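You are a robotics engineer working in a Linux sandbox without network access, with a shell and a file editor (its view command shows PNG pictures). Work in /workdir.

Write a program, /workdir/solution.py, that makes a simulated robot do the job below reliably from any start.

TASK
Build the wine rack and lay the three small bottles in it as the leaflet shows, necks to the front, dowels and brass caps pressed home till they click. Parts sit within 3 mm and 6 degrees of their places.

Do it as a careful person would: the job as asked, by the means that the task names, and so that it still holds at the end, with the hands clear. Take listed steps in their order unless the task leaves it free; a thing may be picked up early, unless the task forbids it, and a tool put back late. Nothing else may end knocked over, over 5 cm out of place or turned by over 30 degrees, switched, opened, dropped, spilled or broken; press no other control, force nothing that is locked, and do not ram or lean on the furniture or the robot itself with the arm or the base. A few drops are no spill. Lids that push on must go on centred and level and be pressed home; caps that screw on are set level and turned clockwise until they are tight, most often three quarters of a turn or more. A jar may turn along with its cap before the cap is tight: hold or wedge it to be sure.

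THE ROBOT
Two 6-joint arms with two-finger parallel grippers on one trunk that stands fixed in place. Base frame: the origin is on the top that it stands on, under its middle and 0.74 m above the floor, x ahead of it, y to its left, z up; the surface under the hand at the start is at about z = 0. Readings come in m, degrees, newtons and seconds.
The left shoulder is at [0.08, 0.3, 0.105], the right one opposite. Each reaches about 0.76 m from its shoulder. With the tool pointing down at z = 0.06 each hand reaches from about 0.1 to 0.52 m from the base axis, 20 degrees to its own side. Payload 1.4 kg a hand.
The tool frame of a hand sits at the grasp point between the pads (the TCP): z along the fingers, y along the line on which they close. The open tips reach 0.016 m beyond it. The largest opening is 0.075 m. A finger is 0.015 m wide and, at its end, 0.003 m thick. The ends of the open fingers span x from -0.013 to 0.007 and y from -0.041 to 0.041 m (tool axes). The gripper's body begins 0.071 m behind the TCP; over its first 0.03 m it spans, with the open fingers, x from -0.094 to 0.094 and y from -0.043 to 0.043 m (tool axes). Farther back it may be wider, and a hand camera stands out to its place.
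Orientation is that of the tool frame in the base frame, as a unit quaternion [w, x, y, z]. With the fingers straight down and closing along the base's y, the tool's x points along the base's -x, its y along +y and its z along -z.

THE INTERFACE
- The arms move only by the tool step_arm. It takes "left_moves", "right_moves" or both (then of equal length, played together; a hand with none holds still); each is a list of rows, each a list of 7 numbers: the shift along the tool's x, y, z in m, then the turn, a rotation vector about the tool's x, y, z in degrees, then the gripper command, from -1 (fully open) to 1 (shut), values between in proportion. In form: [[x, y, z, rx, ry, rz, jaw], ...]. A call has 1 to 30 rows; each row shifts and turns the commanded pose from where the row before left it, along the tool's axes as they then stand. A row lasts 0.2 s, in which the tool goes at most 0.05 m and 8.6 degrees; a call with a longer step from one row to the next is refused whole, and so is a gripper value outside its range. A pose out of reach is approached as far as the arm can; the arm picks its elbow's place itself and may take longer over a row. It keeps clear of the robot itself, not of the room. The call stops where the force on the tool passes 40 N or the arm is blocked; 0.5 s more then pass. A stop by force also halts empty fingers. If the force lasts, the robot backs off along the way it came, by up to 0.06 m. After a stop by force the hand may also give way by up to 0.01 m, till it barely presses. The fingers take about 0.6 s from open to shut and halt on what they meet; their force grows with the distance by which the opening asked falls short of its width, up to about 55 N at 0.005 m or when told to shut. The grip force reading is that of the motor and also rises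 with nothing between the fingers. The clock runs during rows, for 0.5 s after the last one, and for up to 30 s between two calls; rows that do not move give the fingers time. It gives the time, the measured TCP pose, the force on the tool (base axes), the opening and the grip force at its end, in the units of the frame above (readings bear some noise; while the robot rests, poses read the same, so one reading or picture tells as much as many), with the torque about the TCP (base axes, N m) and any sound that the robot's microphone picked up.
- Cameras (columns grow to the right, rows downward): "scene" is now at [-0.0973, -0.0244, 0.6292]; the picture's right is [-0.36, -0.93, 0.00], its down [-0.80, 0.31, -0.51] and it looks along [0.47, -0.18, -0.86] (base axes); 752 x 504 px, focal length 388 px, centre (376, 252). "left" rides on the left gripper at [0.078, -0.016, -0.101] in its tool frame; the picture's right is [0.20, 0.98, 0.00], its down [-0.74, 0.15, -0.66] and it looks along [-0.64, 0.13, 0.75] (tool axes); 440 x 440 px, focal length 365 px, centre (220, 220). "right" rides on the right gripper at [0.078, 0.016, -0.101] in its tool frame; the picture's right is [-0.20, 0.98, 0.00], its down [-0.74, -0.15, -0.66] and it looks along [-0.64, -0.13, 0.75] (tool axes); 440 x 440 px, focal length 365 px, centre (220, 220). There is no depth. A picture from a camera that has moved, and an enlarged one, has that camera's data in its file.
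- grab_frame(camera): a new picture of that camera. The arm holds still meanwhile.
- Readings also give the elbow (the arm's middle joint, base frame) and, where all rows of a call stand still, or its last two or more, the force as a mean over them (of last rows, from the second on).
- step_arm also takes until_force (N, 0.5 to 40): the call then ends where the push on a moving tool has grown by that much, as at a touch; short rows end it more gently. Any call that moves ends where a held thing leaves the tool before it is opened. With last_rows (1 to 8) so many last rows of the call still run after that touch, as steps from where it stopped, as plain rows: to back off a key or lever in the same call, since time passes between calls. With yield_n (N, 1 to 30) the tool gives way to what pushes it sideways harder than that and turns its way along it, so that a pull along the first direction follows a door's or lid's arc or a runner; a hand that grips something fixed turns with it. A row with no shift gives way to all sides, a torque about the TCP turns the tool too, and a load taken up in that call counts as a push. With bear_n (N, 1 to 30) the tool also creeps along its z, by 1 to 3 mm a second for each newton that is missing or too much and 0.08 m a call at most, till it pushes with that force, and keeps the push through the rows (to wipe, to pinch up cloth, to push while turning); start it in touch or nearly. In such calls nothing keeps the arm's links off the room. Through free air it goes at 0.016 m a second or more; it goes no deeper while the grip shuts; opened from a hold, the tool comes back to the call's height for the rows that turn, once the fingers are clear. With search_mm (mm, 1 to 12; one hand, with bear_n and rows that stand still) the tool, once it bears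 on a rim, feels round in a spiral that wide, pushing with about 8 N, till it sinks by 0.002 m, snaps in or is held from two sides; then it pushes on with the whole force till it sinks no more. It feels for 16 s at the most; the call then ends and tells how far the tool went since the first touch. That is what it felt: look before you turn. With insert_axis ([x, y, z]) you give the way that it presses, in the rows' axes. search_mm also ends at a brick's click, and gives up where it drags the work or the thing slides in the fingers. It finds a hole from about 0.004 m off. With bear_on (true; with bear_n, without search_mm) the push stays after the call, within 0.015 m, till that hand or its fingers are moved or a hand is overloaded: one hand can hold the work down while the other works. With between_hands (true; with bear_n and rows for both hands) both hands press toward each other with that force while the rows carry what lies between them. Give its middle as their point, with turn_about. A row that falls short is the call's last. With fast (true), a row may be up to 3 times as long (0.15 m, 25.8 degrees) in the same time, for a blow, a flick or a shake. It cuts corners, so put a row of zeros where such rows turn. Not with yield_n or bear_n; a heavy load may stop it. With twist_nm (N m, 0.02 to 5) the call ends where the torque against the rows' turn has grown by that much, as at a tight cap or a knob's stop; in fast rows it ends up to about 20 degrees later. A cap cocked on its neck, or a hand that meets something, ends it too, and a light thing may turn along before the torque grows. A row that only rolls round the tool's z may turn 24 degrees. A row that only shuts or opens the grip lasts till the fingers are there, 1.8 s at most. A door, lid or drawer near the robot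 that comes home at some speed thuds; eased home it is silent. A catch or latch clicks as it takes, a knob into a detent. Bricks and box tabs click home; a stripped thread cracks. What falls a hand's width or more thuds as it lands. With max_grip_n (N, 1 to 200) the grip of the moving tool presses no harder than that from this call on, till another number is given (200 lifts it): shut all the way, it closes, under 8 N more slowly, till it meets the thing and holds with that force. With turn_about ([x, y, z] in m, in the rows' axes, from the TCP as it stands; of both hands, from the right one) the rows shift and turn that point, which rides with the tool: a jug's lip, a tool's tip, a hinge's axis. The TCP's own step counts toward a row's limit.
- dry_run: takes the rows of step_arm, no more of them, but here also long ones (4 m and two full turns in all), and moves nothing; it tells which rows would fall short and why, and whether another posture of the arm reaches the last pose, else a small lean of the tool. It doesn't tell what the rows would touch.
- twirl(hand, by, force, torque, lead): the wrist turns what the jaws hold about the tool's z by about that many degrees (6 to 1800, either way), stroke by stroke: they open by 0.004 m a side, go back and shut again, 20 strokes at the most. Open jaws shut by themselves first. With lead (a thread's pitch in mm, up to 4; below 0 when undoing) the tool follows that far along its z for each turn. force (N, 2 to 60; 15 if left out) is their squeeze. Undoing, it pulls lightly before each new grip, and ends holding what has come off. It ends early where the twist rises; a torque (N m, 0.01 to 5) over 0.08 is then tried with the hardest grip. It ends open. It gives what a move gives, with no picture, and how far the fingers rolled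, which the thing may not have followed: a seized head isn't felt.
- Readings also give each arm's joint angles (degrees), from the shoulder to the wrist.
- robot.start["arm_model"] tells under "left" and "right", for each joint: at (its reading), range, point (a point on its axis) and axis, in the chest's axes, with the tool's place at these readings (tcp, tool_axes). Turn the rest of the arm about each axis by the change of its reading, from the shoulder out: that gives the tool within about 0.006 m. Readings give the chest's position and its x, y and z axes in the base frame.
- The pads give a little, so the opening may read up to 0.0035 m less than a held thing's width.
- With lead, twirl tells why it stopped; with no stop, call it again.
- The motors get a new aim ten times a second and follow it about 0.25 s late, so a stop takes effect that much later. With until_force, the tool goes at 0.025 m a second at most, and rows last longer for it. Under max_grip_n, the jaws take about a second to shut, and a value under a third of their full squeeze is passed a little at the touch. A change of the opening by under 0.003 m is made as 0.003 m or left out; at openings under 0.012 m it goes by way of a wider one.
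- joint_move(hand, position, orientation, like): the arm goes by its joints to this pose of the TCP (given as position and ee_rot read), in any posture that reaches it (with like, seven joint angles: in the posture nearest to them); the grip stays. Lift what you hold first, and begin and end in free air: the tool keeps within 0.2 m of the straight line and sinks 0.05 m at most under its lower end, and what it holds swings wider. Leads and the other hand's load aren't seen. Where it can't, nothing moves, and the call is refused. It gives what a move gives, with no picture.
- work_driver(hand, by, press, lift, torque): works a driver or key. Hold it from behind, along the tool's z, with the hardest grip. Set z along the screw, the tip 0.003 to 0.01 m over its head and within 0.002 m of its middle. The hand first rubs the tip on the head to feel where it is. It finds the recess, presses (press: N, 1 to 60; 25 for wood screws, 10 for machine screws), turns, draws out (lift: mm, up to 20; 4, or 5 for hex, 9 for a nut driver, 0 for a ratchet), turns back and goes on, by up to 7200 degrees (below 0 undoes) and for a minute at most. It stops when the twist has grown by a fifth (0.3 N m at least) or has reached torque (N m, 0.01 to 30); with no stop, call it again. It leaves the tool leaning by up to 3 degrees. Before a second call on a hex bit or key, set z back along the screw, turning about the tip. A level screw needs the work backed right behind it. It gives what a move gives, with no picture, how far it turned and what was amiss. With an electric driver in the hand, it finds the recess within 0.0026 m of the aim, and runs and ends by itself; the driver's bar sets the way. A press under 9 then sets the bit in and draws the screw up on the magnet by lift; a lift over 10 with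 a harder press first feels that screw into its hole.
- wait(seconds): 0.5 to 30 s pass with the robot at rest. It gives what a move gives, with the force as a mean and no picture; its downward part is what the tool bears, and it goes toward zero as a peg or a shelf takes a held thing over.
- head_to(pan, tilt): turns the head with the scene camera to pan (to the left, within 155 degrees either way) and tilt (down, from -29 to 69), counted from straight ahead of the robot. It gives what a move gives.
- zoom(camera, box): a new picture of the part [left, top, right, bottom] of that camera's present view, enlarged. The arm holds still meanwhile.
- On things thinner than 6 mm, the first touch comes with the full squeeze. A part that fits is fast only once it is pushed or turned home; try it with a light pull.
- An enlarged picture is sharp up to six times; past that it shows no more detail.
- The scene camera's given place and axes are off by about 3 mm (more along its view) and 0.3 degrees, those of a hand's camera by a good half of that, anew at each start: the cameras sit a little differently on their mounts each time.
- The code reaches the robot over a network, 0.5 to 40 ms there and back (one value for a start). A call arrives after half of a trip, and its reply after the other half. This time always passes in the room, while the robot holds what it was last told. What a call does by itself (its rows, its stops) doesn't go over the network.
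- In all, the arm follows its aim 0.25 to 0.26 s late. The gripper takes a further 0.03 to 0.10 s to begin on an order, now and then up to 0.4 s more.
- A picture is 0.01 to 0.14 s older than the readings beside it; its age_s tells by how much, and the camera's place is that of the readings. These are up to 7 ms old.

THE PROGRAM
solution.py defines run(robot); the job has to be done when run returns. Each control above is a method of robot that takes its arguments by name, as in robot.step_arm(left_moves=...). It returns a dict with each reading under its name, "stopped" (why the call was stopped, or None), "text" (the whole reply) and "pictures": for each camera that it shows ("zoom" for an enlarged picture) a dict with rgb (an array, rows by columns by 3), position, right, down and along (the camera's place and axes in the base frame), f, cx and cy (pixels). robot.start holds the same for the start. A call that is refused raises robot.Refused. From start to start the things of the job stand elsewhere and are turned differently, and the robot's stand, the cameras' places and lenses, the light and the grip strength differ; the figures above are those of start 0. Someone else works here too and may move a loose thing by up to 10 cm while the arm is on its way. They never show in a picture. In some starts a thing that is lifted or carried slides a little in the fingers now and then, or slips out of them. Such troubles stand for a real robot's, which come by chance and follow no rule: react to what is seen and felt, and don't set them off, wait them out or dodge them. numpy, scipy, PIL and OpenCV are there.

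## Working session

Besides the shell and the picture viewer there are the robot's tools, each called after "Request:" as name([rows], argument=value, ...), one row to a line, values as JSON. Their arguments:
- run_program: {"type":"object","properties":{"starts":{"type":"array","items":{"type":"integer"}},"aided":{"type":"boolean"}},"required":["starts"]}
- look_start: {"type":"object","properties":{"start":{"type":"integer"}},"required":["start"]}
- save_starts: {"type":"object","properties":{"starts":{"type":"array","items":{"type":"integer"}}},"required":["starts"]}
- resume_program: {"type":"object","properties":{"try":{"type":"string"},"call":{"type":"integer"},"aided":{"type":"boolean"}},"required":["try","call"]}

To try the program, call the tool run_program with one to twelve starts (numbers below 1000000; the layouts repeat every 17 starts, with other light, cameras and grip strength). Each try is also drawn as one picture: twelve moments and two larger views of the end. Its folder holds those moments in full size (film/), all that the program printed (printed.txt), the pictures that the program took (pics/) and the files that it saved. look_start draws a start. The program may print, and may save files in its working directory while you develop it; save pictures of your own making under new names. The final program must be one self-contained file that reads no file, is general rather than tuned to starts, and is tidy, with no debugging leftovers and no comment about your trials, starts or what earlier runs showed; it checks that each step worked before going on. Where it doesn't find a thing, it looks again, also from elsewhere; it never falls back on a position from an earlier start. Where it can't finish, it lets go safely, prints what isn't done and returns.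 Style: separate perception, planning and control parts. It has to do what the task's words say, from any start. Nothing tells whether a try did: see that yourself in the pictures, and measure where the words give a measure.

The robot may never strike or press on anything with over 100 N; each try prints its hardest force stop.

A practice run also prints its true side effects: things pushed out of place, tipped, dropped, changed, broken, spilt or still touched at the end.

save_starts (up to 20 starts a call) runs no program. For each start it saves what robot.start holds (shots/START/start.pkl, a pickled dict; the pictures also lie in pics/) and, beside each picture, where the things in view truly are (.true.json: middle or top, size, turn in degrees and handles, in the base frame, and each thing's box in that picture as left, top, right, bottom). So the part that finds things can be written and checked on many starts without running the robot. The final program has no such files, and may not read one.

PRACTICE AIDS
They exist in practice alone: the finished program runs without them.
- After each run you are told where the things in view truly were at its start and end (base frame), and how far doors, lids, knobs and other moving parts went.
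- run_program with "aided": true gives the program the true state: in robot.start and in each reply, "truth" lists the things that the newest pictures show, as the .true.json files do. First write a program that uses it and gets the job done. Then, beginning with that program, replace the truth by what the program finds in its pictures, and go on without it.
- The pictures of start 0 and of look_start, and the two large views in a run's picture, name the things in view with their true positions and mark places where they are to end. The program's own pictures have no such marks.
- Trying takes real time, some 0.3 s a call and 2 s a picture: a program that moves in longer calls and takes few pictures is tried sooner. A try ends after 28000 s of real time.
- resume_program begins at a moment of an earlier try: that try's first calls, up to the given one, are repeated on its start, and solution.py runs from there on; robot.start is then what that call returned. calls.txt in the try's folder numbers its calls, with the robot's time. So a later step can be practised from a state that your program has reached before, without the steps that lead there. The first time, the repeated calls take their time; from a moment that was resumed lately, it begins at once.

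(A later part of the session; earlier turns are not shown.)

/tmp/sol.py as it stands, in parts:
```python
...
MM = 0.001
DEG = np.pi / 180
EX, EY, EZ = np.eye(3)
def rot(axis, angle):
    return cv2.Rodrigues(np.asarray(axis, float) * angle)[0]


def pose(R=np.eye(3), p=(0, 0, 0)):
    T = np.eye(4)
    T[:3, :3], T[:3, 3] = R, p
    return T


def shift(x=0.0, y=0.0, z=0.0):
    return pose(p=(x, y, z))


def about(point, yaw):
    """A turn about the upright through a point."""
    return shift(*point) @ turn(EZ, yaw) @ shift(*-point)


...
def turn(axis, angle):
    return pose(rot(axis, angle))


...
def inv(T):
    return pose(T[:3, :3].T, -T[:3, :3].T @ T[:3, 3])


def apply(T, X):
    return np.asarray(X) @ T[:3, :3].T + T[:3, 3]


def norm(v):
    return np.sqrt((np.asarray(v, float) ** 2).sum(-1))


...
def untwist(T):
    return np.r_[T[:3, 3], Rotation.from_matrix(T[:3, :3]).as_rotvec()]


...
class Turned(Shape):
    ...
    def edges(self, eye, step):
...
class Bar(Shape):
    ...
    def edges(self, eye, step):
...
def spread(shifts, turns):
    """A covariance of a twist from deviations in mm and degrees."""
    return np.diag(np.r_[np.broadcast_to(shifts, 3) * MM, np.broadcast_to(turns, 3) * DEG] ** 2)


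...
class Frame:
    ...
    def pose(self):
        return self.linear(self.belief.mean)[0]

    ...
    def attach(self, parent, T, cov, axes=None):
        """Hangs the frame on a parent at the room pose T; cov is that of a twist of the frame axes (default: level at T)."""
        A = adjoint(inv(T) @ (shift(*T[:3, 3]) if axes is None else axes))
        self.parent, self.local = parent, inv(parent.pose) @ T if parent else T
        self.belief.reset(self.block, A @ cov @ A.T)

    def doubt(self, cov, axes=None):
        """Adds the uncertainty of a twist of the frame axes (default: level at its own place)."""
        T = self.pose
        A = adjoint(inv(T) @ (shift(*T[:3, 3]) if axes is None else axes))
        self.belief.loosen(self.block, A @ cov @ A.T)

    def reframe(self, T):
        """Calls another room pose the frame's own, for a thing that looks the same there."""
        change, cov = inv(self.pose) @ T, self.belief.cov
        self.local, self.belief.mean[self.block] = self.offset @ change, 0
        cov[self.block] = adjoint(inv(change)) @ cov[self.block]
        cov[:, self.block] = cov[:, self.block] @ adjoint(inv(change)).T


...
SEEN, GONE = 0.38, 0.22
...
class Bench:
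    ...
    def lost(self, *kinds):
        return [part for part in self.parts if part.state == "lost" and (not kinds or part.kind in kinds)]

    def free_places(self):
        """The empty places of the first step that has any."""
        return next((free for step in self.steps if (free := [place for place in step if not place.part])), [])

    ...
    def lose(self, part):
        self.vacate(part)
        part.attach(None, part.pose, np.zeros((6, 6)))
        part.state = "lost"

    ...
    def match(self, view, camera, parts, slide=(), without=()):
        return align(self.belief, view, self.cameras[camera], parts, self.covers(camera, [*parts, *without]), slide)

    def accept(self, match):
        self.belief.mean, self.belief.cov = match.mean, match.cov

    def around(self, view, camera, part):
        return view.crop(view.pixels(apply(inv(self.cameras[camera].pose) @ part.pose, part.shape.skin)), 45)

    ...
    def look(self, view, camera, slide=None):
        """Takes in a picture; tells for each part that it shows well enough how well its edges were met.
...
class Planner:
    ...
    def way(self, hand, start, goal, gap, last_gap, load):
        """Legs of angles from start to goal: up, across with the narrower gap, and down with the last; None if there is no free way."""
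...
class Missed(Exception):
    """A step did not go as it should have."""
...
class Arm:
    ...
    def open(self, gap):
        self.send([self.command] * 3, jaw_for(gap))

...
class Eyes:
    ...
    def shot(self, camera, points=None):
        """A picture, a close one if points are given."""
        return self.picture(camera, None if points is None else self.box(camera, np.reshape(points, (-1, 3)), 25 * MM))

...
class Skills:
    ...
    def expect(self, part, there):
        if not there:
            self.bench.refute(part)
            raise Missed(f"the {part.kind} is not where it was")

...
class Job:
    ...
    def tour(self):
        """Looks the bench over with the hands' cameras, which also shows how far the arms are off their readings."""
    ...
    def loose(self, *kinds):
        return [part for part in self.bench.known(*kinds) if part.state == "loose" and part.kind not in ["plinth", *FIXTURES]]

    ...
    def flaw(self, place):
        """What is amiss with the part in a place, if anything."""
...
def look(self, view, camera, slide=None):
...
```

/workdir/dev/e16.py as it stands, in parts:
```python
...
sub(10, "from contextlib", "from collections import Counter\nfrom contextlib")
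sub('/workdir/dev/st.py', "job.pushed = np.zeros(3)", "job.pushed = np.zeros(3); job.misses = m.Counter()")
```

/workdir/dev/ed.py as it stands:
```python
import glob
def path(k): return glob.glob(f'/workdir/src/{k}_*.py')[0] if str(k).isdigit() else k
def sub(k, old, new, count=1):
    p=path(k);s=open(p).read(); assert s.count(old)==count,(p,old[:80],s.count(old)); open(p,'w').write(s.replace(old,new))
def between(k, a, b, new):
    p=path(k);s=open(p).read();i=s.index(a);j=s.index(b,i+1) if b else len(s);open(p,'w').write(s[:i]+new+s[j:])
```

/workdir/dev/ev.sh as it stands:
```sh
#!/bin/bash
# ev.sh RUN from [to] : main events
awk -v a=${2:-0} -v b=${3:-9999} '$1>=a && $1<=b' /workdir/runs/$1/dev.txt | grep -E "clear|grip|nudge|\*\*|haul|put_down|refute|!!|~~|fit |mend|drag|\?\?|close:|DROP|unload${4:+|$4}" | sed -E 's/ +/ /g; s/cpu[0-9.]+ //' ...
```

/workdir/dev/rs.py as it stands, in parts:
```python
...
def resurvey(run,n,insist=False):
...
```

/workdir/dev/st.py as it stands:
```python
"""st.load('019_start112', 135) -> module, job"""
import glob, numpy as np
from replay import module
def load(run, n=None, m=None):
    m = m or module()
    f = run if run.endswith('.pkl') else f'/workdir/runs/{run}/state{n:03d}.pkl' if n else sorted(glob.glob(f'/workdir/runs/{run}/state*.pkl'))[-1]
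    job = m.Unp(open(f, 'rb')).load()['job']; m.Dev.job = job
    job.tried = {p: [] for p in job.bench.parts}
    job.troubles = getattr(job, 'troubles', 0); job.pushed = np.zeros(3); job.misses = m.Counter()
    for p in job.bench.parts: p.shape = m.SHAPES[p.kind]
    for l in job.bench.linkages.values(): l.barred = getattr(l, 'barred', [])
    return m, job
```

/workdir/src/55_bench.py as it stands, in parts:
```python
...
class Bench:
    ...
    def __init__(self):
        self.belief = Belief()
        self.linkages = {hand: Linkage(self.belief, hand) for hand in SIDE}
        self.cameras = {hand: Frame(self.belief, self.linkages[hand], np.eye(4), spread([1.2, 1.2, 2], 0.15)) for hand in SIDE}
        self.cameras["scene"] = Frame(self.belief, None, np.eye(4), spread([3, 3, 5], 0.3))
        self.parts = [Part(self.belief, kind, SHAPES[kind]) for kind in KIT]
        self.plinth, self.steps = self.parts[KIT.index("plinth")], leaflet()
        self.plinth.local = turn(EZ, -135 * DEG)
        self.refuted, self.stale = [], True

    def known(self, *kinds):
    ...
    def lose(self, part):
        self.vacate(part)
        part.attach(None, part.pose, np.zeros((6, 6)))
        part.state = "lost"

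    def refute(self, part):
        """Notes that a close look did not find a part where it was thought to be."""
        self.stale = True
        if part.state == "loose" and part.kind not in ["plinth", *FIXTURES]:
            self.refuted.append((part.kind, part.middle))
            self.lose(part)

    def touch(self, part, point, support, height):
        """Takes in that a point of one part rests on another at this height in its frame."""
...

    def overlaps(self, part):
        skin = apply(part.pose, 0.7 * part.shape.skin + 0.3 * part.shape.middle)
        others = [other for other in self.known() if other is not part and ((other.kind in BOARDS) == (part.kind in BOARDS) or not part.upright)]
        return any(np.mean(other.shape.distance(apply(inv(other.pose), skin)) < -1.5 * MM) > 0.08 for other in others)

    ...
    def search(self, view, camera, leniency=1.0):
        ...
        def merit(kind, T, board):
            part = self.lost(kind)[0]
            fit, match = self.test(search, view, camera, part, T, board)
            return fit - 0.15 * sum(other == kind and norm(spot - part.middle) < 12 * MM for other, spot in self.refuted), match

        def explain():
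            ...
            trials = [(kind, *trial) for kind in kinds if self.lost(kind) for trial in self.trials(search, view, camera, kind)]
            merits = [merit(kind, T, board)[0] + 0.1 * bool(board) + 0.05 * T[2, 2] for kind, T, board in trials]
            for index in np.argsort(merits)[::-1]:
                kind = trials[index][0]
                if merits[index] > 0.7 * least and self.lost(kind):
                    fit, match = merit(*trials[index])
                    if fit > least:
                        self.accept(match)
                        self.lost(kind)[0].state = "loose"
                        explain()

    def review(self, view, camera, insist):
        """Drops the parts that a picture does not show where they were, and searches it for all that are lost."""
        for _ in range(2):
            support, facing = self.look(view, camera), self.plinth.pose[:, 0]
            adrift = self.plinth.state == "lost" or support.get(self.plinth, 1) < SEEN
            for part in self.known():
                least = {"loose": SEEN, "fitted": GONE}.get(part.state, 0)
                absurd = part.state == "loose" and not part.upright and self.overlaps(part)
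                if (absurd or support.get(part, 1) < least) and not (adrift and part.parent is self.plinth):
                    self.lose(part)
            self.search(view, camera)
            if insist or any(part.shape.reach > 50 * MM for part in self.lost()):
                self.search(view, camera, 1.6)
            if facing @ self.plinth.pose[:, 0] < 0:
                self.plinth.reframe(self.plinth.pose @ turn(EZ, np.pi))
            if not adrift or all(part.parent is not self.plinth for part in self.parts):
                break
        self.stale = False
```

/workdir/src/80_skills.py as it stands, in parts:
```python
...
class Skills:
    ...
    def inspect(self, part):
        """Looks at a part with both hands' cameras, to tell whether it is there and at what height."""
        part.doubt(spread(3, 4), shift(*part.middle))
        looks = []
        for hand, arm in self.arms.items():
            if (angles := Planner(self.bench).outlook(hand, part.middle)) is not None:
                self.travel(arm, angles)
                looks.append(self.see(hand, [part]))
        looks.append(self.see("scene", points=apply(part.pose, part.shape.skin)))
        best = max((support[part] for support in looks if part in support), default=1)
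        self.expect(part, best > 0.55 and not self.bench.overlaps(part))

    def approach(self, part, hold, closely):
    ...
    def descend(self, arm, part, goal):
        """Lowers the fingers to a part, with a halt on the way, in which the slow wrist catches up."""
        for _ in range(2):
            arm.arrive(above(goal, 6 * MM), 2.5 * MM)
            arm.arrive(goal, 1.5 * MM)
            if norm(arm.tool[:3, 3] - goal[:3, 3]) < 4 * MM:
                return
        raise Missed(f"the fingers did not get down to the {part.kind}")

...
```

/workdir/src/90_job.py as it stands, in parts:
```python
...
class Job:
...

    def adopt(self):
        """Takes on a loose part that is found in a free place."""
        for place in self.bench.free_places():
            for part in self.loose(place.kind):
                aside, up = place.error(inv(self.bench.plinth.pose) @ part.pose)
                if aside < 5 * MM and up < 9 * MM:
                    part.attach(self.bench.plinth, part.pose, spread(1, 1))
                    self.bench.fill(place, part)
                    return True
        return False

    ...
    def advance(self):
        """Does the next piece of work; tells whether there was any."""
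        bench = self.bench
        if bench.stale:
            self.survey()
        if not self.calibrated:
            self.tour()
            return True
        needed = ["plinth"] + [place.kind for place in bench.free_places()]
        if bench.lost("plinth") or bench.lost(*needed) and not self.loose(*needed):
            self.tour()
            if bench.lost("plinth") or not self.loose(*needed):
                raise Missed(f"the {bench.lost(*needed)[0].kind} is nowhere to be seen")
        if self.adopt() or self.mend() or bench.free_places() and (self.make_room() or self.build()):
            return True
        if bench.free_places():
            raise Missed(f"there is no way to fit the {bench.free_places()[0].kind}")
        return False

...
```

```bash
cd /workdir; python - <<'E'
import sys; sys.path.insert(0,'dev')
from ed import *
sub('55','''        self.plinth.local = turn(EZ, -135 * DEG)
        self.refuted, self.stale = [], True
''','''        self.front, self.refuted, self.stale = rot(EZ, -135 * DEG) @ EX, [], True
''')
sub('55','''        part.attach(None, part.pose, np.zeros((6, 6)))
        part.state = "lost"
''','''        part.attach(None, part.pose, np.zeros((6, 6)))
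        part.state = "lost"
        if part is self.plinth:
            self.front = part.pose[:3, 0]

    def find(self, part):
        """Notes a lost part as found; the plinth looks the same from behind, so it keeps the front that it had."""
        part.state = "loose"
        if part is self.plinth and self.front @ part.pose[:3, 0] < 0:
            part.reframe(part.pose @ turn(EZ, np.pi))
''')
sub('55','''            self.refuted.append((part.kind, part.middle))
            self.lose(part)
''','''            self.refuted.append((part.kind, part.middle, 1.0))
            self.lose(part)

    def mistrust(self, part):
        """How often, of late, a part like this one was not found at its spot."""
        return sum(weight for kind, spot, weight in self.refuted if kind == part.kind and norm(spot - part.middle) < 12 * MM)
''')
sub('55','''            return fit - 0.15 * sum(other == kind and norm(spot - part.middle) < 12 * MM for other, spot in self.refuted), match
''','''            return fit - 0.15 * self.mistrust(part), match
''')
sub('55','''                        self.lost(kind)[0].state = "loose"
''','''                        self.find(self.lost(kind)[0])
''')
sub('55','''            support, facing = self.look(view, camera), self.plinth.pose[:, 0]
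''','''            support = self.look(view, camera)
''')
sub('55','''            if facing @ self.plinth.pose[:, 0] < 0:
                self.plinth.reframe(self.plinth.pose @ turn(EZ, np.pi))
''','')
sub('55','''                break
        self.stale = False
''','''                break
        self.refuted, self.stale = [(kind, spot, 0.8 * weight) for kind, spot, weight in self.refuted], False
''')
sub('55','''    def overlaps(self, part):
''','''    def recast(self, view, camera, part):
        """Swings either end of a lying part aside if it fits better so, since its grain and its shadow give false edges."""
        def fit(T):
            part.attach(None, T, spread(3, 4), shift(*apply(T, part.shape.middle)))
            return self.match(close, camera, [part])

        start, close, shape = part.pose, self.around(view, camera, part), part.shape
        swung = [about(end, way * MM / shape.reach) @ start for end in apply(start, [shape.low, shape.high]) for way in (4, -4)]
        self.accept(fit(max([start, *swung], key=lambda T: fit(T).support[part] + 0.05 * (T is start))))

    def overlaps(self, part):
''')
sub('80','''        """Looks at a part with both hands' cameras, to tell whether it is there and at what height."""
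        part.doubt(spread(3, 4), shift(*part.middle))
''','''        """Looks at a lying part with all cameras, to tell whether it is there and at what height."""
        self.bench.recast(self.eyes.shot("scene", apply(part.pose, part.shape.skin)), "scene", part)
        part.doubt(spread(2, 2), shift(*part.middle))
''')
sub('80','''        self.expect(part, best > 0.55 and not self.bench.overlaps(part))
''','''        self.expect(part, best > (SEEN if self.bench.mistrust(part) else 0.55) and not self.bench.overlaps(part))
''')
E
dev/ev.sh 032_start476 0 9999 'survey:|look' | grep -A60 DROP-MOVE | head -90
```

```text
365 504s DROP-MOVE plinth [-19. 48.5 0. ] -2 deg
365 504s grip post0[150 49 41] hold(left lean 14 x 0 z 45 slack 9 cost 0.3 head -74 roll 0)
370 516s look left f364 n13 plinth 0.05|rose 0.23|chardonnay 0.18|low_back 0.11|low_neck 0.03|post2 0.20|dowel0 0.17|dowel1 0.00
373 520s close: F [-2.8 -1.6 4.3] gap 22.5 tool [150. 49. 43.4]
375 522s look left f364 n12 plinth 0.06|rose 0.15|low_back 0.08|low_neck 0.15|post0 0.89 d[-0.8 0.1 -0.5]|post2 0.07|leaflet 0.58|dowel1 0.00|dowel2 0.00
375 522s fit left place(post -95 -60)
378 525s look left f364 n15 bottle_board 0.48|plinth 0.03|rose 0.07|chardonnay 0.09|low_back 0.07|low_neck 0.20|post0 0.91 d[-0.2 -0.8 0.3]|post2 0.03|dowel0 0.
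378 525s ~~ refit plinth loose 0.60 [11.7 -9. -0. ] [0. 0. 3.3]
380 527s look left f877 n9 plinth 0.19|rose 0.18|low_neck 0.08|post0 0.87|dowel2 0.03|low_back 0.02
380 527s ~~ refit dowel2 built in 0.02 [0. 0. 0.] [0. 0. 0.]
380 527s refute dowel2[226 -16 28]
380 527s ** the dowel is not where it was
382 531s put_down left 
385 534s look left f364 n15 plinth 0.00|rose 0.07|low_neck 0.17|post0 0.88 d[ 0.4 -0.5 -0.5]|dowel2 0.24|chardonnay 0.24|low_back 0.24|dowel3 0.06
391 541s look left f364 n17 plinth 0.01|rose 0.14|low_back 0.01|low_neck 0.13|post2 0.15|dowel2 0.24|chardonnay 0.12|dowel1 0.11|dowel3 0.00
403 552s look scene f1000 n23 plinth 0.14|rose 0.10|chardonnay 0.09|low_back 0.20|low_neck 0.15|post2 0.01|dowel0 0.08|dowel2 0.01|dowel3 0.14|dowel1 0.01
403 552s look scene f1000 n22 plinth 0.45|rose 0.48|chardonnay 0.37|low_back 0.23|low_neck 0.33|post2 0.49|dowel0 0.05|dowel2 0.30|dowel3 0.12
404 563s survey: lost [] plinth [-9.4 0.2 0. ] post2 [-9.5 0.9 -1.3] low_back [-9.2 0. 0.1] low_neck [-8.9 -0.1 -0.2] rose [-11. -0.1 0.4] chardonnay [-10.5 0.2
404 563s grip post0[255 95 50] hold(right lean 25 x 0 z 45 slack 9 cost 1.3 head 60 roll 0)
407 570s look right f364 n8 
411 576s close: F [-0.4 0.4 3. ] gap 22.5 tool [256.3 93.8 50.8]
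413 578s look right f364 n8 post0 0.85 d[-0.3 -0.4 -0.6]
413 578s fit right place(post -95 -60)
416 581s look right f364 n16 plinth 0.48|rose 0.44|low_back 0.16|low_neck 0.23|post0 0.87 d[0.1 0.7 0.1]|post2 0.18|dowel2 0.05|dowel1 0.17
418 583s look right f818 n7 parts_board 0.38|plinth 0.38|low_neck 0.21|post0 0.89|dowel2 0.12
418 583s ~~ refit dowel2 built in 0.85 [ 4.2 -3.1 0.3] [ 0.4 -0.9 -0. ]
419 583s look scene f2215 n5 parts_board 0.79|plinth 0.46|rose 0.35|low_neck 0.33|dowel2 0.06
428 594s look right f364 n15 plinth 0.56|rose 0.48|low_back 0.19|low_neck 0.25|post0 0.69 d[ 6.2 -2.3 1.1]|post2 0.11|dowel1 0.12
428 594s ?? flaw is not square post0 at [-92.5 -54.6 37.7] ax [-0.2 0.8] err [-4.4 -2.4 0.6]
428 594s mend place(post -95 -60) hold(right lean 14 x 0 z 45 slack 9 cost 0.0 head 44 roll 0)
428 594s grip post0[235 -56 79] hold(right lean 14 x 0 z 45 slack 9 cost 0.0 head 44 roll 0)
431 599s look right f364 n15 plinth 0.37|rose 0.41|low_back 0.04|low_neck 0.37|post2 0.07|dowel1 0.21|dowel2 0.27 d[0.5 0.6 0.1]
434 604s close: F [ 0.4 -0.6 5. ] gap 22.5 tool [235.3 -55.1 81.1]
435 604s ~~ refit post0 fitted 0.78 [0. 0. 0.] [0. 0. 0.]
435 604s look right f364 n14 plinth 0.35|rose 0.48|low_back 0.02|low_neck 0.36|post2 0.13|dowel1 0.17|dowel2 0.07
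439 607s ~~ refit post0 fitted 0.77 [0. 0. 0.] [0. 0. 0.]
439 607s look right f364 n13 plinth 0.36|rose 0.52|low_back 0.03|low_neck 0.33|post2 0.04|dowel1 0.24
448 618s look right f364 n14 plinth 0.40|rose 0.43|low_back 0.22|low_neck 0.41 d[-0.8 0.1 0.1]|post0 0.68 d[ 3.6 -1.3 0.7]|post2 0.15|dowel1 0.17
448 618s ?? flaw is not square post0 at [-93.6 -57.2 38.4] ax [-0.3 0.9] err [-4.5 -2. 1.3]
448 618s mend place(post -95 -60) hold(right lean 14 x 0 z 45 slack 9 cost 0.0 head 44 roll 0)
448 618s grip post0[232 -55 79] hold(right lean 14 x 0 z 45 slack 9 cost 0.0 head 44 roll 0)
451 623s look right f364 n14 plinth 0.42|rose 0.44|low_back 0.22|low_neck 0.40|post2 0.25|dowel1 0.20
454 628s close: F [-0.2 0.4 5.4] gap 22.5 tool [232.6 -56. 82.9]
455 628s ~~ refit post0 fitted 0.72 [0. 0. 0.] [0. 0. 0.]
455 628s look right f364 n13 plinth 0.32|rose 0.51|low_back 0.02|low_neck 0.41|post2 0.02|dowel1 0.21
460 632s ~~ refit post0 fitted 0.72 [0. 0. 0.] [0. 0. 0.]
460 632s look right f364 n13 plinth 0.37|rose 0.53|low_back 0.22|low_neck 0.35|post2 0.33|dowel1 0.15|dowel2 0.22
469 643s look right f364 n14 plinth 0.41|rose 0.43|low_back 0.12|low_neck 0.44|post0 0.67 d[ 2.9 -0.8 0.4]|post2 0.07|dowel1 0.17
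469 643s grip post1[260 157 50] hold(right lean 25 x 0 z 45 slack 9 cost 0.9 head 59 roll 0)
472 650s look right f364 n7 
475 654s close: F [ 3.8 12.5 1.5] gap 22.5 tool [260. 156.5 52.4]
477 656s look right f364 n7 post1 0.85 d[0.2 0.1 0.7]
477 656s fit right place(post 95 60)
480 662s look right f364 n10 chardonnay 0.50|low_back 0.17|post1 0.93 d[ 0.5 0.3 -0.2]|dowel3 0.20|plinth 0.20
480 662s ~~ refit plinth loose 0.90 [0. 0. 0.] [0. 0. 0.]
482 664s look right f818 n8 bottle_board 0.53|plinth 0.23|low_back 0.20|post1 0.89|dowel3 0.30
482 664s ~~ refit dowel3 built in 0.87 [3.4 3.4 1.1] [ 1.7 -0. 0.1]
483 664s look scene f2215 n6 bottle_board 0.56|plinth 0.52|rose 0.43|chardonnay 0.47 d[-0.3 0.4 0.1]|low_back 0.02
492 676s look right f364 n8 chardonnay 0.42|low_back 0.23|post1 0.67 d[5.5 1.6 1.2]
492 676s ?? flaw is not square post1 at [92.6 63.6 37.2] ax [1.3 2. ] err [-3.1 0.6 0.2]
504 686s look scene f1000 n20 plinth 0.55|rose 0.49|chardonnay 0.39|low_back 0.25|low_neck 0.38|post0 0.77 d[ 1.8 1.6 -1.8]|post2 0.50|dowel0 0.03
```

```bash
cd /workdir; python - <<'E'
import sys; sys.path.insert(0,'dev')
from ed import *
sub('55','''        for _ in range(2):
            support = self.look(view, camera)
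''','''        for _ in range(2):
            self.plinth.doubt(spread([3, 3, 0], [0, 0, 1.5]))
            support = self.look(view, camera)
''')
sub('90','''        needed = ["plinth"] + [place.kind for place in bench.free_places()]
        if bench.lost("plinth") or bench.lost(*needed) and not self.loose(*needed):
            self.tour()
            if bench.lost("plinth") or not self.loose(*needed):
                raise Missed(f"the {bench.lost(*needed)[0].kind} is nowhere to be seen")
''','''        if self.missing():
            self.tour()
        if missing := self.missing():
            raise Missed(f"the {missing[0].kind} is nowhere to be seen")
''')
sub('90','''    def adopt(self):
''','''    def missing(self):
        """The lost parts without which the work cannot go on; a large one might be lying in the way."""
        needed = ["plinth"] + [place.kind for place in self.bench.free_places()]
        return [part for part in self.bench.lost(*needed) if part.shape.reach > 50 * MM or not self.loose(*needed)]

    def adopt(self):
''')
sub('dev/st.py','''    for p in job.bench.parts: p.shape''','''    job.bench.front = getattr(job.bench, 'front', job.bench.plinth.pose[:3, 0]); job.bench.refuted = [(*r, 1.0)[:3] for r in job.bench.refuted]
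    for p in job.bench.parts: p.shape''')
E
cd dev; ls ../runs/032_start476/state* | tr '\n' ' ' | sed 's/..\/runs\/032_start476\///g'; echo; python rs.py 032_start476 382 2>&1 | tail -8 | cut -c1-400; grep -n "survey" ../runs/032_start476/dev.txt | cut -c1-100 | head -5
```

```text
state001.pkl state033.pkl state053.pkl state082.pkl state1008.pkl state102.pkl state1039.pkl state1070.pkl state1102.pkl state1122.pkl state1154.pkl state1186.pkl state129.pkl state154.pkl state184.pkl state213.pkl state244.pkl state269.pkl state293.pkl state305.pkl state338.pkl state365.pkl state391.pkl state428.pkl state448.pkl state469.pkl state492.pkl state521.pkl state538.pkl state643.pkl state679.pkl state717.pkl state818.pkl state874.pkl state914.pkl state946.pkl state977.pkl 
            ~~~~~~~~^^^^^^^^^^^^^^^^^^^^^^^^^^^^^^
  File "/workdir/dev/rs.py", line 5, in resurvey
    m,job=st.load(run,n);b=job.bench;F=replay.Fake(f'/workdir/runs/{run}',n);v=None
          ~~~~~~~^^^^^^^
  File "/workdir/dev/st.py", line 7, in load
    job = m.Unp(open(f, 'rb')).load()['job']; m.Dev.job = job
                ~~~~^^^^^^^^^
FileNotFoundError: [Errno 2] No such file or directory: '/workdir/runs/032_start476/state382.pkl'
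2:1 1s   survey
4:16 48s    survey: lost [] 
221:305 432s   survey
223:318 448s    survey: lost [] 
281:391 541s   survey
```

```bash
cd /workdir/dev; python rs.py 032_start476 391 2>&1 | tail -8 | cut -c1-400; cat > rs2.py <<'E'
"""rs2.py GLOB: redoes the last survey of each run; prints plinth shift and flaws"""
import sys,glob,os,re,numpy as np,rs,st
for d in sorted(glob.glob('/workdir/runs/'+sys.argv[1])):
    ns=[int(l.split()[0]) for l in open(d+'/dev.txt') if re.match(r'\d+ \S+\s+survey$',l.strip())]
    n=ns[-1];run=os.path.basename(d)
    _,j0=st.load(run,n);P=j0.bench.plinth.pose
    m,job,v=rs.resurvey(run,n);b=job.bench
    print(run,n,'plinth d',np.round(m.untwist(m.inv(P)@b.plinth.pose)*[1e3,1e3,1e3,57,57,57],1),[(p.kind,job.flaw(p)) for s in b.steps for p in s if p.part and job.flaw(p)],'lost',[p.kind for p in b.lost()])
E
python rs2.py '031*'
```

```text
0 0s  look scene f1000 n23 cpu2.2 plinth 0.12|rose 0.11|chardonnay 0.08|low_back 0.28|low_neck 0.24|post2 0.16|dowel0 0.12|dowel2 0.01|dowel3 0.29|dowel1 0.28
0 0s  look scene f1000 n22 cpu1.1 plinth 0.87 d[ 7.4 -0.2  0. ]|rose 0.83 d[ 7.5 -0.2  0. ]|chardonnay 0.75 d[ 7.4 -0.1  0.1]|low_back 0.86 d[ 7.4 -0.  -0. ]|low_neck 0.89 d[ 7.4 -0.3  0. ]|post2 0.87 d[ 7.4 -0.7  0.7]|dowel0 0.82 d[ 7.5 -0.2  0. ]|dowel2 0.75 d[ 7.4 -0.2  0. ]|dowel3 0.78 d[ 7.4 -0.1 -0. ]
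0 0s  look scene f1000 n22 cpu0.3 

low back rail built in [ 353. -153.   26.] roll -0.1 yaw 88.6 pitch -0.1
low neck rail built in [ 233. -149.   32.] roll -0.2 yaw -92.0 pitch 0.0
top back rail loose [406. 125.  19.] roll -0.1 yaw 90.1 pitch 0.1
top neck rail loose [454. 125.  25.] roll -0.3 yaw 90.1 pitch 0.1
031_start459 663 plinth d [-0.1 -0.   0.  -0.   0.1  0. ] [] lost []
031_start460 683 plinth d [ 0.1 -0.1 -0.   0.  -0.  -0. ] [] lost []
031_start461 636 plinth d [ 0.  -0.1  0.   0.  -0.  -0. ] [] lost []
031_start462 633 plinth d [ 0.1 -0.   0.   0.  -0.  -0. ] [] lost []
031_start463 548 plinth d [-0.   0.1  0.   0.  -0.   0. ] [] lost []
031_start464 764 plinth d [-0. -0.  0.  0. -0. -0.] [] lost []
031_start465 656 plinth d [-0.  -0.1  0.   0.  -0.  -0. ] [] lost []
031_start466 611 plinth d [ 0.1 -0.2  0.   0.  -0.  -0. ] [] lost []
031_start467 635 plinth d [ 0.1 -0.   0.   0.  -0.  -0. ] [] lost []
031_start468 678 plinth d [ 0.1  0.   0.   0.   0.  -0. ] [] lost []
031_start469 588 plinth d [ 0.1 -0.   0.   0.  -0.  -0. ] [] lost []
031_start470 588 plinth d [ 0.1 -0.1  0.   0.  -0.  -0. ] [] lost []
```

```bash
cd /workdir; cat src/10_geometry.py src/20_models.py
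```

```text
from collections import Counter
from contextlib import contextmanager, suppress
from functools import cache, cached_property, partial
from itertools import chain, filterfalse, islice, product, takewhile

import cv2
import numpy as np
from scipy.spatial.transform import Rotation

# ======================================================================================
# Geometry: poses are 4 x 4 matrices, twists are three shifts and a rotation vector
# ======================================================================================

MM = 0.001
DEG = np.pi / 180
EX, EY, EZ = np.eye(3)


def rot(axis, angle):
    return cv2.Rodrigues(np.asarray(axis, float) * angle)[0]


def pose(R=np.eye(3), p=(0, 0, 0)):
    T = np.eye(4)
    T[:3, :3], T[:3, 3] = R, p
    return T


def shift(x=0.0, y=0.0, z=0.0):
    return pose(p=(x, y, z))


def about(point, yaw):
    """A turn about the upright through a point."""
    return shift(*point) @ turn(EZ, yaw) @ shift(*-point)


def above(T, height):
    return shift(z=height) @ T


def turn(axis, angle):
    return pose(rot(axis, angle))


def level(x, y, z, yaw=0.0):
    return pose(rot(EZ, yaw), (x, y, z))


def inv(T):
    return pose(T[:3, :3].T, -T[:3, :3].T @ T[:3, 3])


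def apply(T, X):
    return np.asarray(X) @ T[:3, :3].T + T[:3, 3]


def norm(v):
    return np.sqrt((np.asarray(v, float) ** 2).sum(-1))


def unit(v):
    return np.asarray(v, float) / np.maximum(norm(v), 1e-12)[..., None]


def wrap(angle, period=2 * np.pi):
    return (angle + period / 2) % period - period / 2


def bearing(v):
    return np.arctan2(v[1], v[0])


def twist(v):
    return pose(rot(v[3:6], 1.0), v[:3])


def untwist(T):
    return np.r_[T[:3, 3], Rotation.from_matrix(T[:3, :3]).as_rotvec()]


def adjoint(T):
    """Takes a twist in the frame T to the same motion as a twist of the outer frame."""
    A = np.zeros((6, 6))
    A[:3, :3] = A[3:, 3:] = T[:3, :3]
    A[:3, 3:] = np.cross(T[:3, 3], T[:3, :3].T).T
    return A


def blend(A, B, k):
    """The pose a share k of the way from A to B."""
    return A @ twist(k * untwist(inv(A) @ B))


def line_samples(a, b, step):
    a, b = np.asarray(a, float), np.asarray(b, float)
    n = max(1, int(round(norm(b - a) / step)))
    return a + (b - a) * (np.arange(n)[:, None] + 0.5) / n, np.tile(unit(b - a), (n, 1))


def circle_samples(centre, radius, step):
    n = max(12, int(round(2 * np.pi * radius / step)))
    a = (np.arange(n) + 0.5) * 2 * np.pi / n
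    out = np.c_[np.cos(a), np.sin(a), np.zeros(n)]
    return np.asarray(centre) + radius * out, np.c_[-out[:, 1], out[:, 0], out[:, 2]], out


class Shape:
    """A solid made of boxes (low, high), cylinders along z (radius, bottom, top) and hulls (normals, limits)."""

    def __init__(self, boxes=(), cylinders=(), hulls=(), corners=()):
        self.boxes = np.array(boxes, float).reshape(-1, 2, 3)
        self.cylinders = np.array(cylinders, float).reshape(-1, 3)
        self.hulls = [(np.r_[np.eye(3), -np.eye(3)], np.r_[high, -low]) for low, high in self.boxes] + list(hulls)
        corners = np.array([*corners, *self.boxes.reshape(-1, 3),
                            *(c for r, a, b in self.cylinders for c in ((-r, -r, a), (r, r, b)))])
        self.low, self.high = corners.min(0), corners.max(0)
        self.middle, self.reach = (self.low + self.high) / 2, norm(self.high - self.low) / 2

    def hides(self, eye, X, grow):
        """Which of the points X the solid, grown by that much, covers as seen from the eye (own frame)."""
        d = eye - X
        hit = np.zeros(len(X), bool)
        for normals, limits in self.hulls:
            rate = d @ normals.T + 1e-12
            t = (limits + grow - X @ normals.T) / rate
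            hit |= np.where(rate < 0, t, 0).max(1) < np.where(rate > 0, t, 1).min(1)
        for radius, bottom, top in self.cylinders:
            dd, dx = (d[:, :2] ** 2).sum(1) + 1e-12, (d[:, :2] * X[:, :2]).sum(1)
            root = np.sqrt(np.maximum(dx * dx - dd * ((X[:, :2] ** 2).sum(1) - (radius + grow) ** 2), 0))
            a, b = (np.array([[bottom - grow], [top + grow]]) - X[:, 2]) / (d[:, 2] + 1e-12)
            hit |= (np.maximum(np.maximum((-dx - root) / dd, np.minimum(a, b)), 0)
                    < np.minimum(np.minimum((-dx + root) / dd, np.maximum(a, b)), 1))
        return hit

    def distance(self, X):
        """Signed distance of points (own frame) from the boxes and cylinders."""
        gaps = [np.maximum(low - X, X - high) for low, high in self.boxes]
        gaps += [np.stack([np.hypot(X[:, 0], X[:, 1]) - r, np.maximum(a - X[:, 2], X[:, 2] - b)], -1)
                 for r, a, b in self.cylinders]
        return np.min([norm(np.maximum(gap, 0)) + np.minimum(gap.max(-1), 0) for gap in gaps], 0)

    def top(self, T, X):
        """The heights of the solid's flat-faced pieces at the pose T over these places; zero beside them."""
        X, height = apply(inv(T), X * (1, 1, 0)), np.zeros(len(X))
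        for normals, limits in self.hulls:
            rate = normals @ T[2, :3] + 1e-12
            t = (limits - X @ normals.T) / rate
            low, high = t[:, rate < 0].max(1), t[:, rate > 0].min(1)
            height = np.maximum(height, high * (low < high))
        return height

    @cached_property
    def core(self):
        """The skin, drawn in toward the long axis."""
        size = self.high - self.low
        return self.middle + (self.skin - self.middle) * np.where(size == size.max(), 1, 0.4)

    def outward(self, X):
        """The directions away from the solid's core at points of its surface."""
        depth = (self.high - self.low).min() / 2
        return unit(X - np.clip(X, self.low + depth, self.high - depth))

    def outline(self, eye, step):
        """Visible edge points, their tangents and their weights (own frame)."""
        X, D, W = zip(*self.edges(eye, step))
        W = np.concatenate([np.full(len(x), w) for x, w in zip(X, W)])
        X, D = np.concatenate(X), np.concatenate(D)
        seen = ~self.hides(eye, X, -0.5 * MM)
        return X[seen], D[seen], W[seen]


class Turned(Shape):
    """A body of revolution about z; its profile lists (radius, z, weight as a crease) in mm."""

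    def __init__(self, profile, cylinders):
        super().__init__(cylinders=np.array(cylinders) * MM)
        self.profile = np.array(profile, float) * [MM, MM, 1]
        side = np.diff(self.profile[:, :2], axis=0)
        self.normals = unit(np.c_[side[:, 1], -side[:, 0]])
        self.radius, self.length = self.profile[:, :2].max(0)
        heights = np.linspace(0, self.length, int(self.length / (6 * MM)) + 2)
        radii = np.interp(heights, self.profile[1:-1, 1] + 1e-9 * np.arange(len(profile) - 2), self.profile[1:-1, 0])
        self.skin = np.concatenate([circle_samples([0, 0, z], r, 8 * MM)[0] for r, z in zip(radii, heights)])

    def edges(self, eye, step):
        reach = np.hypot(eye[0], eye[1]) + 1e-9
        for (r0, z0, _), (r1, z1, _), (nr, nz) in zip(self.profile, self.profile[1:], self.normals):
            c = (nr * r0 - nz * (eye[2] - z0)) / (nr * reach) if abs(nr) > 1e-6 else 2
            if abs(c) < 1 and np.hypot(r1 - r0, z1 - z0) > 0.4 * step:
                for a in bearing(eye) + np.arccos(c) * np.array([-1, 1]):
                    u = np.array([np.cos(a), np.sin(a)])
                    yield *line_samples([*(r0 * u), z0], [*(r1 * u), z1], step), 1.0
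        for (r, z, crease), below, above in zip(self.profile[1:-1], self.normals, self.normals[1:]):
            X, D, out = circle_samples([0, 0, z], r, step)
            sight = eye - X
            view = np.c_[(sight * out).sum(1), sight[:, 2]]
            a, b = view @ below > 0, view @ above > 0
            if below[0] * above[1] - below[1] * above[0] > 1e-6:
                yield X[a != b], D[a != b], 1.0
            if crease:
                yield X[a & b], D[a & b], crease


class Bar(Shape):
    """A side profile (x, z) drawn out along y, with upright holes (x, y, top, radius); all in mm."""

    def __init__(self, profile, width, boxes, holes=()):
        self.profile, self.half = np.array(profile, float) * MM, width / 2 * MM
        super().__init__([([x0 * MM, -self.half, 0], [x1 * MM, self.half, top * MM]) for x0, x1, top in boxes])
        self.holes = np.array(holes, float).reshape(-1, 4) * MM
        rim = np.concatenate([line_samples(p, q, 8 * MM)[0] for p, q in zip(self.profile, np.roll(self.profile, -1, 0))])
        self.skin = np.concatenate([np.insert(np.r_[rim, self.profile], 1, y, 1) for y in (-self.half, 0, self.half)])

    @cache
    def creases(self, step):
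        """Points and tangents along all edges, the two faces that meet at each, and the faces' normals and limits."""
        P, side = np.insert(self.profile, 1, 0, 1), self.half * EY
        Q, count = np.roll(P, -1, 0), len(P)
        normals = np.r_[unit(np.cross(EY, Q - P)), [-EY, EY]]
        lines = [(P[i] + s * side, Q[i] + s * side, (i, count + (s > 0))) for i in range(count) for s in (-1, 1)]
        lines += [(P[i] - side, P[i] + side, (i, (i - 1) % count)) for i in range(count) if normals[i] @ normals[(i - 1) % count] < 0.8]
        X, D = zip(*(line_samples(a, b, step) for a, b, _ in lines))
        faces = np.repeat([pair for *_, pair in lines], [len(x) for x in X], 0)
        return np.concatenate(X), np.concatenate(D), faces, normals, (normals * np.r_[P, [-side, side]]).sum(1)

    def edges(self, eye, step):
        X, D, faces, normals, limits = self.creases(2 ** (round(4 * np.log2(step)) / 4))
        front = normals @ eye > limits
        shown, foot = front[faces].sum(1), (faces == 0).any(1) & ~front[0]
        for chosen, weight in (((shown > 0) & foot, 0.3), (shown == 2, 0.6), ((shown == 1) & ~foot, 1.0)):
            yield X[chosen], D[chosen], weight
        for x, y, top, radius in self.holes:
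            if not 0 < eye[2] < top:
                yield *circle_samples([x, y, top if eye[2] > 0 else 0], radius, step * 0.6)[:2], 1.0


class Group(Shape):
    """Bars at poses that keep their sides along the axes."""

    def __init__(self, *members):
        self.members = members
        super().__init__([np.sort(apply(T, box), 0) for bar, T in members for box in bar.boxes])
        self.skin = np.concatenate([apply(T, bar.skin) for bar, T in members])

    def edges(self, eye, step):
        for bar, T in self.members:
            for X, D, weight in bar.edges(apply(inv(T), eye), step):
                yield apply(T, X), D @ T[:3, :3].T, weight


class Loft(Shape):
    """Rectangles (z, x0, x1, y0, y1) in mm, from high z to low, joined by flat faces; the first ones give edges."""

    def __init__(self, sections, edged):
        self.rings = np.array([[(x0, y0, z), (x1, y0, z), (x1, y1, z), (x0, y1, z)] for z, x0, x1, y0, y1 in sections]) * MM
        self.edged, hulls = edged, []
        for a, b in zip(self.rings, self.rings[1:]):
            normals = np.r_[unit(np.cross(b - a, np.roll(a, -1, 0) - a)), [EZ, -EZ]]
            hulls.append((normals, (normals * np.r_[a, a[:1], b[:1]]).sum(1)))
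        super().__init__(hulls=hulls, corners=self.rings.reshape(-1, 3))
        lines = [(a[k], b[k]) for a, b in zip(self.rings, self.rings[1:]) for k in range(4)]
        lines += [(a[k] + share * (a[k + 1] - a[k]), b[k] + share * (b[k + 1] - b[k]))
                  for a, b in zip(self.rings, self.rings[1:]) for k in (0, 2) for share in (1 / 3, 2 / 3)]
        self.skin = np.concatenate([self.rings[0]] + [line_samples(a, b, 7 * MM)[0] for a, b in lines])

    def edges(self, eye, step):
        for i, (a, b, (normals, limits)) in enumerate(zip(self.rings[:self.edged], self.rings[1:], self.hulls)):
            front = normals @ eye > limits
            for k in range(4):
                if front[k] != front[(k - 1) % 4]:
                    yield *line_samples(a[k], b[k], step), 1.0
                if i == 0 and front[k] != front[4]:
                    yield *line_samples(a[k], a[(k + 1) % 4], step / 3), 1.0


# ======================================================================================
# Models: the kit, the leaflet's plan and the robot's build
# ======================================================================================

def slab(length, width, height, holes=()):
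    x = length / 2
    return Bar([(-x, 0), (x, 0), (x, height), (-x, height)], width, [(-x, x, height)], holes)


def notched(end, height, notches, depth, radius):
    """The outline (from +x to -x) and the boxes of a bar's top with round notches."""
    half, top, boxes, edge = np.arccos(1 - depth / radius), [(end, height)], [], end
    for x in notches:
        top += [(x + radius * np.sin(a), height - depth + radius * (1 - np.cos(a))) for a in np.linspace(half, -half, 9)]
        boxes.append((x + radius * np.sin(half), edge, height))
        edge = x - radius * np.sin(half)
    return top + [(-end, height)], boxes + [(-end, edge, height)]


def rail(height, notches, depth, radius):
    top, boxes = notched(70 if height > 20 else 110, height, notches, depth, radius)
    if height > 20:
        top = [(110, 20), (70, 20), *top, (-70, 20), (-110, 20)]
    holes = [(-95, 0, 20, 6.5), (95, 0, 20, 6.5)]
    return Bar([(-110, 0), (110, 0)] + top, 24, [(-110, 110, min(20, height - depth))] + boxes, holes)


def cradle(x, height, depth, radius):
    top, boxes = notched(115, height, (80, 0, -80), depth, radius)
    bar = Bar([(-115, 0), (115, 0)] + top, 24, [(-115, 115, height - depth)] + boxes)
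    return bar, level(x * MM, 0, 9 * MM, np.pi / 2)


CORNERS = [(x, y) for y in (60, -60) for x in (-95, 95)]
DOME = [(10.3 * np.cos(a) ** 0.93, 14.5 + 7.5 * np.sin(a) ** 0.93, 0) for a in np.linspace(0, np.pi / 2, 7)[:-1]]
BOTTLE = Turned([(0, 0, 0), (23.5, 0, 0.3), (26, 3, 0), (26, 19, 0.6), (26, 26, 0.6), (26, 78.5, 0.6), (26, 89.5, 0.6),
                 (26, 114, 0), (12, 140, 0), (12, 152.5, 1), (12, 190, 0.6), (0, 190, 0)],
                [(26, 2, 114), (19, 113, 127), (12, 126, 190)])
SHAPES = {
    "leaflet": slab(2, 420, 297),
    "parts board": Group((slab(290, 250, 9), np.eye(4)),
                         (slab(24, 222, 15, [(0, y, 15, 7) for y in (-93, -31, 31, 93)]), shift(-123 * MM, 0, 9 * MM))),
    "bottle board": Group((slab(290, 250, 9), np.eye(4)), cradle(-19, 30, 8, 13), cradle(101, 19, 11, 27)),
    "plinth": slab(230, 160, 16, [(x, y, 16, 6.3) for x, y in CORNERS]),
    "low back rail": rail(20, [37, -37], 13, 27),
    "low neck rail": rail(32, [37, -37], 11, 13),
    "top back rail": rail(20, [0], 13, 27),
    "top neck rail": rail(32, [0], 11, 13),
    "dowel": Turned([(0, 0, 0), (4.4, 0, 0.5), (5.9, 1.5, 0), (5.9, 46.5, 0), (4.4, 48, 0.5), (0, 48, 0)], [(5.9, 1, 47)]),
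    "post": Turned([(0, 0, 0), (12, 0, 1), (12, 49.7, 0.7), (6, 49.7, 0.4), (6, 81.1, 0.2), (4.1, 83, 0.4), (0, 83, 0)],
                   [(12, 0, 49.7), (6, 49, 82)]),
    "cap": Turned([(0, 0, 0), (10.3, 0, 1), *DOME, (0, 22, 0)], [(10.3, 0, 15), (7, 14, 20)]),
    "rose": BOTTLE, "chardonnay": BOTTLE, "merlot": BOTTLE,
}
BOARDS = ["parts board", "bottle board"]
RAILS = ["low back rail", "low neck rail", "top back rail", "top neck rail"]
BOTTLES = ["rose", "chardonnay", "merlot"]
FIXTURES = ["leaflet"] + BOARDS
SUPPORTS = BOARDS + ["plinth"] + RAILS
KIT = FIXTURES + ["plinth"] + BOTTLES + RAILS + 4 * ["cap"] + 4 * ["post"] + 4 * ["dowel"]


class Place:
    """A part's place in the plinth's frame, whose y points to the back, and the places of the pegs that it goes over."""

    def __init__(self, kind, x, y, z, pegs=()):
        self.kind, self.pegs, self.part, self.mends = kind, pegs, None, 0
        self.local = shift(x * MM, y * MM, z * MM) @ turn(EX, np.pi / 2 * (kind in BOTTLES))
        self.clicks = kind in ("dowel", "cap")
        self.mouths = np.array([(-95, 0, 0), (95, 0, 0)] if kind in RAILS else [(0, 0, 0)]) * MM
        self.ends = self.mouths if kind in RAILS else np.outer((0, SHAPES[kind].length), EZ)

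    def error(self, T):
        """How far the ends of a part at T in the plinth's frame are aside of their places, and how far above them."""
        orders = (1, -1) if self.kind in ["dowel", *RAILS] else (1,)
        off = min((apply(T, self.ends[::order]) - apply(self.local, self.ends) for order in orders), key=lambda off: norm(off).sum())
        return norm(off[:, :2]).max(), off[:, 2].max()


def leaflet():
    """The steps of the leaflet, each a list of places."""
    dowels = [Place("dowel", x, y, 4) for x, y in CORNERS]
    posts = [Place("post", x, y, 36, [dowel]) for (x, y), dowel in zip(CORNERS, dowels)]
    return [dowels,
            [Place("low back rail", 0, 60, 16, dowels[:2]), Place("low neck rail", 0, -60, 16, dowels[2:])],
            [Place("rose", -37, 95, 50), Place("chardonnay", 37, 95, 50)],
            posts,
            [Place("top back rail", 0, 60, 86, posts[:2]), Place("top neck rail", 0, -60, 86, posts[2:])],
            [Place("cap", x, y, 106, [post]) for (x, y), post in zip(CORNERS, posts)],
            [Place("merlot", 0, 95, 120)]]


# The boards' seats for parts
SLOTS = {"dowel": ("parts board", [shift(-123 * MM, y * MM, 11 * MM) for y in (-93, -31, 31, 93)]),
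         **{kind: ("bottle board", [shift(135 * MM, y * MM, 43 * MM) @ turn(EY, -np.pi / 2) for y in (-80, 0, 80)]) for kind in BOTTLES}}

# Colours against the table's (log brightness, red over green, green over blue), their spreads, and where they show (mm)
WOOD = (-0.15, 0.16, 0.33), (0.6, 0.11, 0.18)
CAPSULE = [(0, 0, z) for z in (162, 171, 180)]
LOOKS = {
    "leaflet": ((0.3, 0.01, 0.06), (0.3, 0.08, 0.13), [(0, y, z) for y in (-185, -40, 40, 185) for z in (20, 50)]),
    "parts board": (*WOOD, [(x, y, 9) for x in (-140, -95, -50) for y in (-115, -60, 0, 60, 115)]),
    "bottle board": (*WOOD, [(x, y, 9) for x in (-140, -95, -50) for y in (-115, -60, 0, 60, 115)]),
    "plinth": ((0.33, 0.01, 0.06), (0.22, 0.08, 0.13), [(x, y, 16) for x in (-105, 0, 105) for y in (-45, 0, 45)]),
    **{kind: ((-0.9, 0.3, 0.2), (0.65, 0.15, 0.22), [(x, 0, 9) for x in (-102, -65, 0, 65, 102)]) for kind in RAILS},
    "rose": ((0, 0.37, -0.13), (0.5, 0.15, 0.15), CAPSULE),
    "chardonnay": ((-0.14, 0.12, 1.0), (0.5, 0.12, 0.35), CAPSULE),
    "merlot": ((-0.85, 1.05, -0.13), (0.7, 0.35, 0.25), CAPSULE),
    "cap": ((-0.7, 0.25, 1.0), (0.9, 0.22, 0.45), [(0, 0, z) for z in (2, 7, 12)]),
    "post": (*WOOD, [(0, 0, z) for z in (8, 25, 45, 75)]),
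    "dowel": (*WOOD, [(0, 0, z) for z in (8, 24, 40)]),
}
BOTTLE_WEIGHT = 3.0
DRAG, DRAG_RADIUS = 8.0, 0.125
WORK_AREA = np.array([(-0.04, -0.66), (0.56, 0.46)])

SIDE = {"left": 1.0, "right": -1.0}
JOINT_LOW = np.array([-148, -88, 2, -88, 2, -118]) * DEG
JOINT_HIGH = np.array([173, 118, 175, 88, 178, 118]) * DEG
FINGER_SECTIONS = [(15.7, -5.85, 6.05, 0.1, 2.8), (-11.4, -29.4, 6.3, 0.8, 7.45), (-40, -51.4, 6.4, 2.7, 19.2),
                   (-48, -68, 6.5, 3, 25), (-56, -97, 6.5, 3, 26)]
FINGERS = {1: Loft(FINGER_SECTIONS, 2), -1: Loft([(z, a, b, -d, -c) for z, a, b, c, d in FINGER_SECTIONS], 2)}
PALM = Shape(np.array([[(-97, -42, -85), (7, 42, -54)], [(-72, -28, -140), (-16, 28, -85)]]) * MM)
HAND_CAMERA = Shape(np.array([[(68, -27, -124), (98, 27, -92)], [(-16, -20, -124), (80, 20, -110)]]) * MM)
ARM_PLATES = Shape(np.array([[(24, y - 100, 0), (96, y + 100, 20)] for y in (300, -300)]) * MM)
FULL_GAP = 75 * MM

# Joint angles in which an arm waits, and the right one's way from there out of the scene camera's sight
PARKED = {"left": np.array([-25, -20, 100, 70, 90, 0]) * DEG, "right": np.array([-30, -10, 90, 65, 90, 0]) * DEG}
ASIDE = list(np.array([[-95, 0, 80, 60, 90, 0], [-95, 50, 30, 70, 90, 0]]) * DEG)


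def forward(hand, q):
    """The tool's pose at joint angles q, with a point on each joint's axis and the axes."""
    s = SIDE[hand]
    points = np.array([(60, 300, 64), (80, 300, 105), (80, 300, 369), (325, 300, 429), (325, 300, 355), (325, 300, 319.7)])
    points = points * [MM, s * MM, MM]
    axes = np.array([-s * EZ, EY, EY, EY, s * EX, s * EZ])
    T = np.eye(4)
    for j, angle in enumerate(q - np.array([0, 0, 90, 90, 90, 0]) * DEG):
        R = rot(axes[j], angle)
        T = T @ pose(R, points[j] - R @ points[j])
        points[j], axes[j] = apply(T, points[j]), T[:3, :3] @ axes[j]
    return T @ pose(np.diag([-1.0, 1, -1]), (0.281, 0.3 * s, 0.1887)), points, axes


def inverse(hand, T):
    """The joint angles that put the tool at T, or None beyond the arm's length."""
    s = SIDE[hand]
    wrist = T[:3, 3] - 0.1663 * T[:3, 2] - 0.044 * T[:3, 0] - (0.06, 0.3 * s, 0.105)
    azimuth = bearing(wrist)
    R = rot(EZ, -azimuth) @ T[:3, :3]
    roll, pitch = np.arcsin(np.clip(R[1, 2], -1, 1)), np.arctan2(-R[0, 2], -R[2, 2])
    spin = bearing(-(rot(EY, pitch) @ rot(EX, roll)).T @ R[:, 0])
    r, h = np.hypot(wrist[0], wrist[1]) - 0.02 + 0.074 * np.sin(pitch), wrist[2] + 0.074 * np.cos(pitch)
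    upper, fore = 0.264, np.hypot(0.245, 0.06)
    c = (r * r + h * h - upper ** 2 - fore ** 2) / (2 * upper * fore)
    if abs(c) > 1:
        return None
    bend = np.arccos(c)
    shoulder = np.arctan2(r, h) - np.arctan2(fore * np.sin(bend), upper + fore * np.cos(bend))
    elbow = bend + np.arctan2(0.06, 0.245)
    return np.array([-s * azimuth, shoulder, elbow, pitch + np.pi - shoulder - elbow, np.pi / 2 + s * roll, s * spin])


def joint_room(q):
    return -np.inf if q is None else min((q - JOINT_LOW).min(), (JOINT_HIGH - q).min())


def weight_torques(hand, q):
    T, points, axes = forward(hand, q)
    centres = np.array([points[0], points[1:3].mean(0), points[2:4].mean(0), points[4], points[5], apply(T, (-0.035, 0, -0.095))])
    weights = 9.81 * np.array([0, 1.2, 1.0, 0.45, 0.35, 0.6])
    return np.array([np.cross(weights[j:] @ (centres[j:] - points[j]), -EZ) @ axes[j] for j in range(6)])


def tool_turn(heading, lean):
    """The fingers point down and lean forward along the heading; the jaws close level."""
    return pose(rot(EZ, heading) @ rot(EY, -lean) @ np.diag([-1.0, 1, -1]))
```

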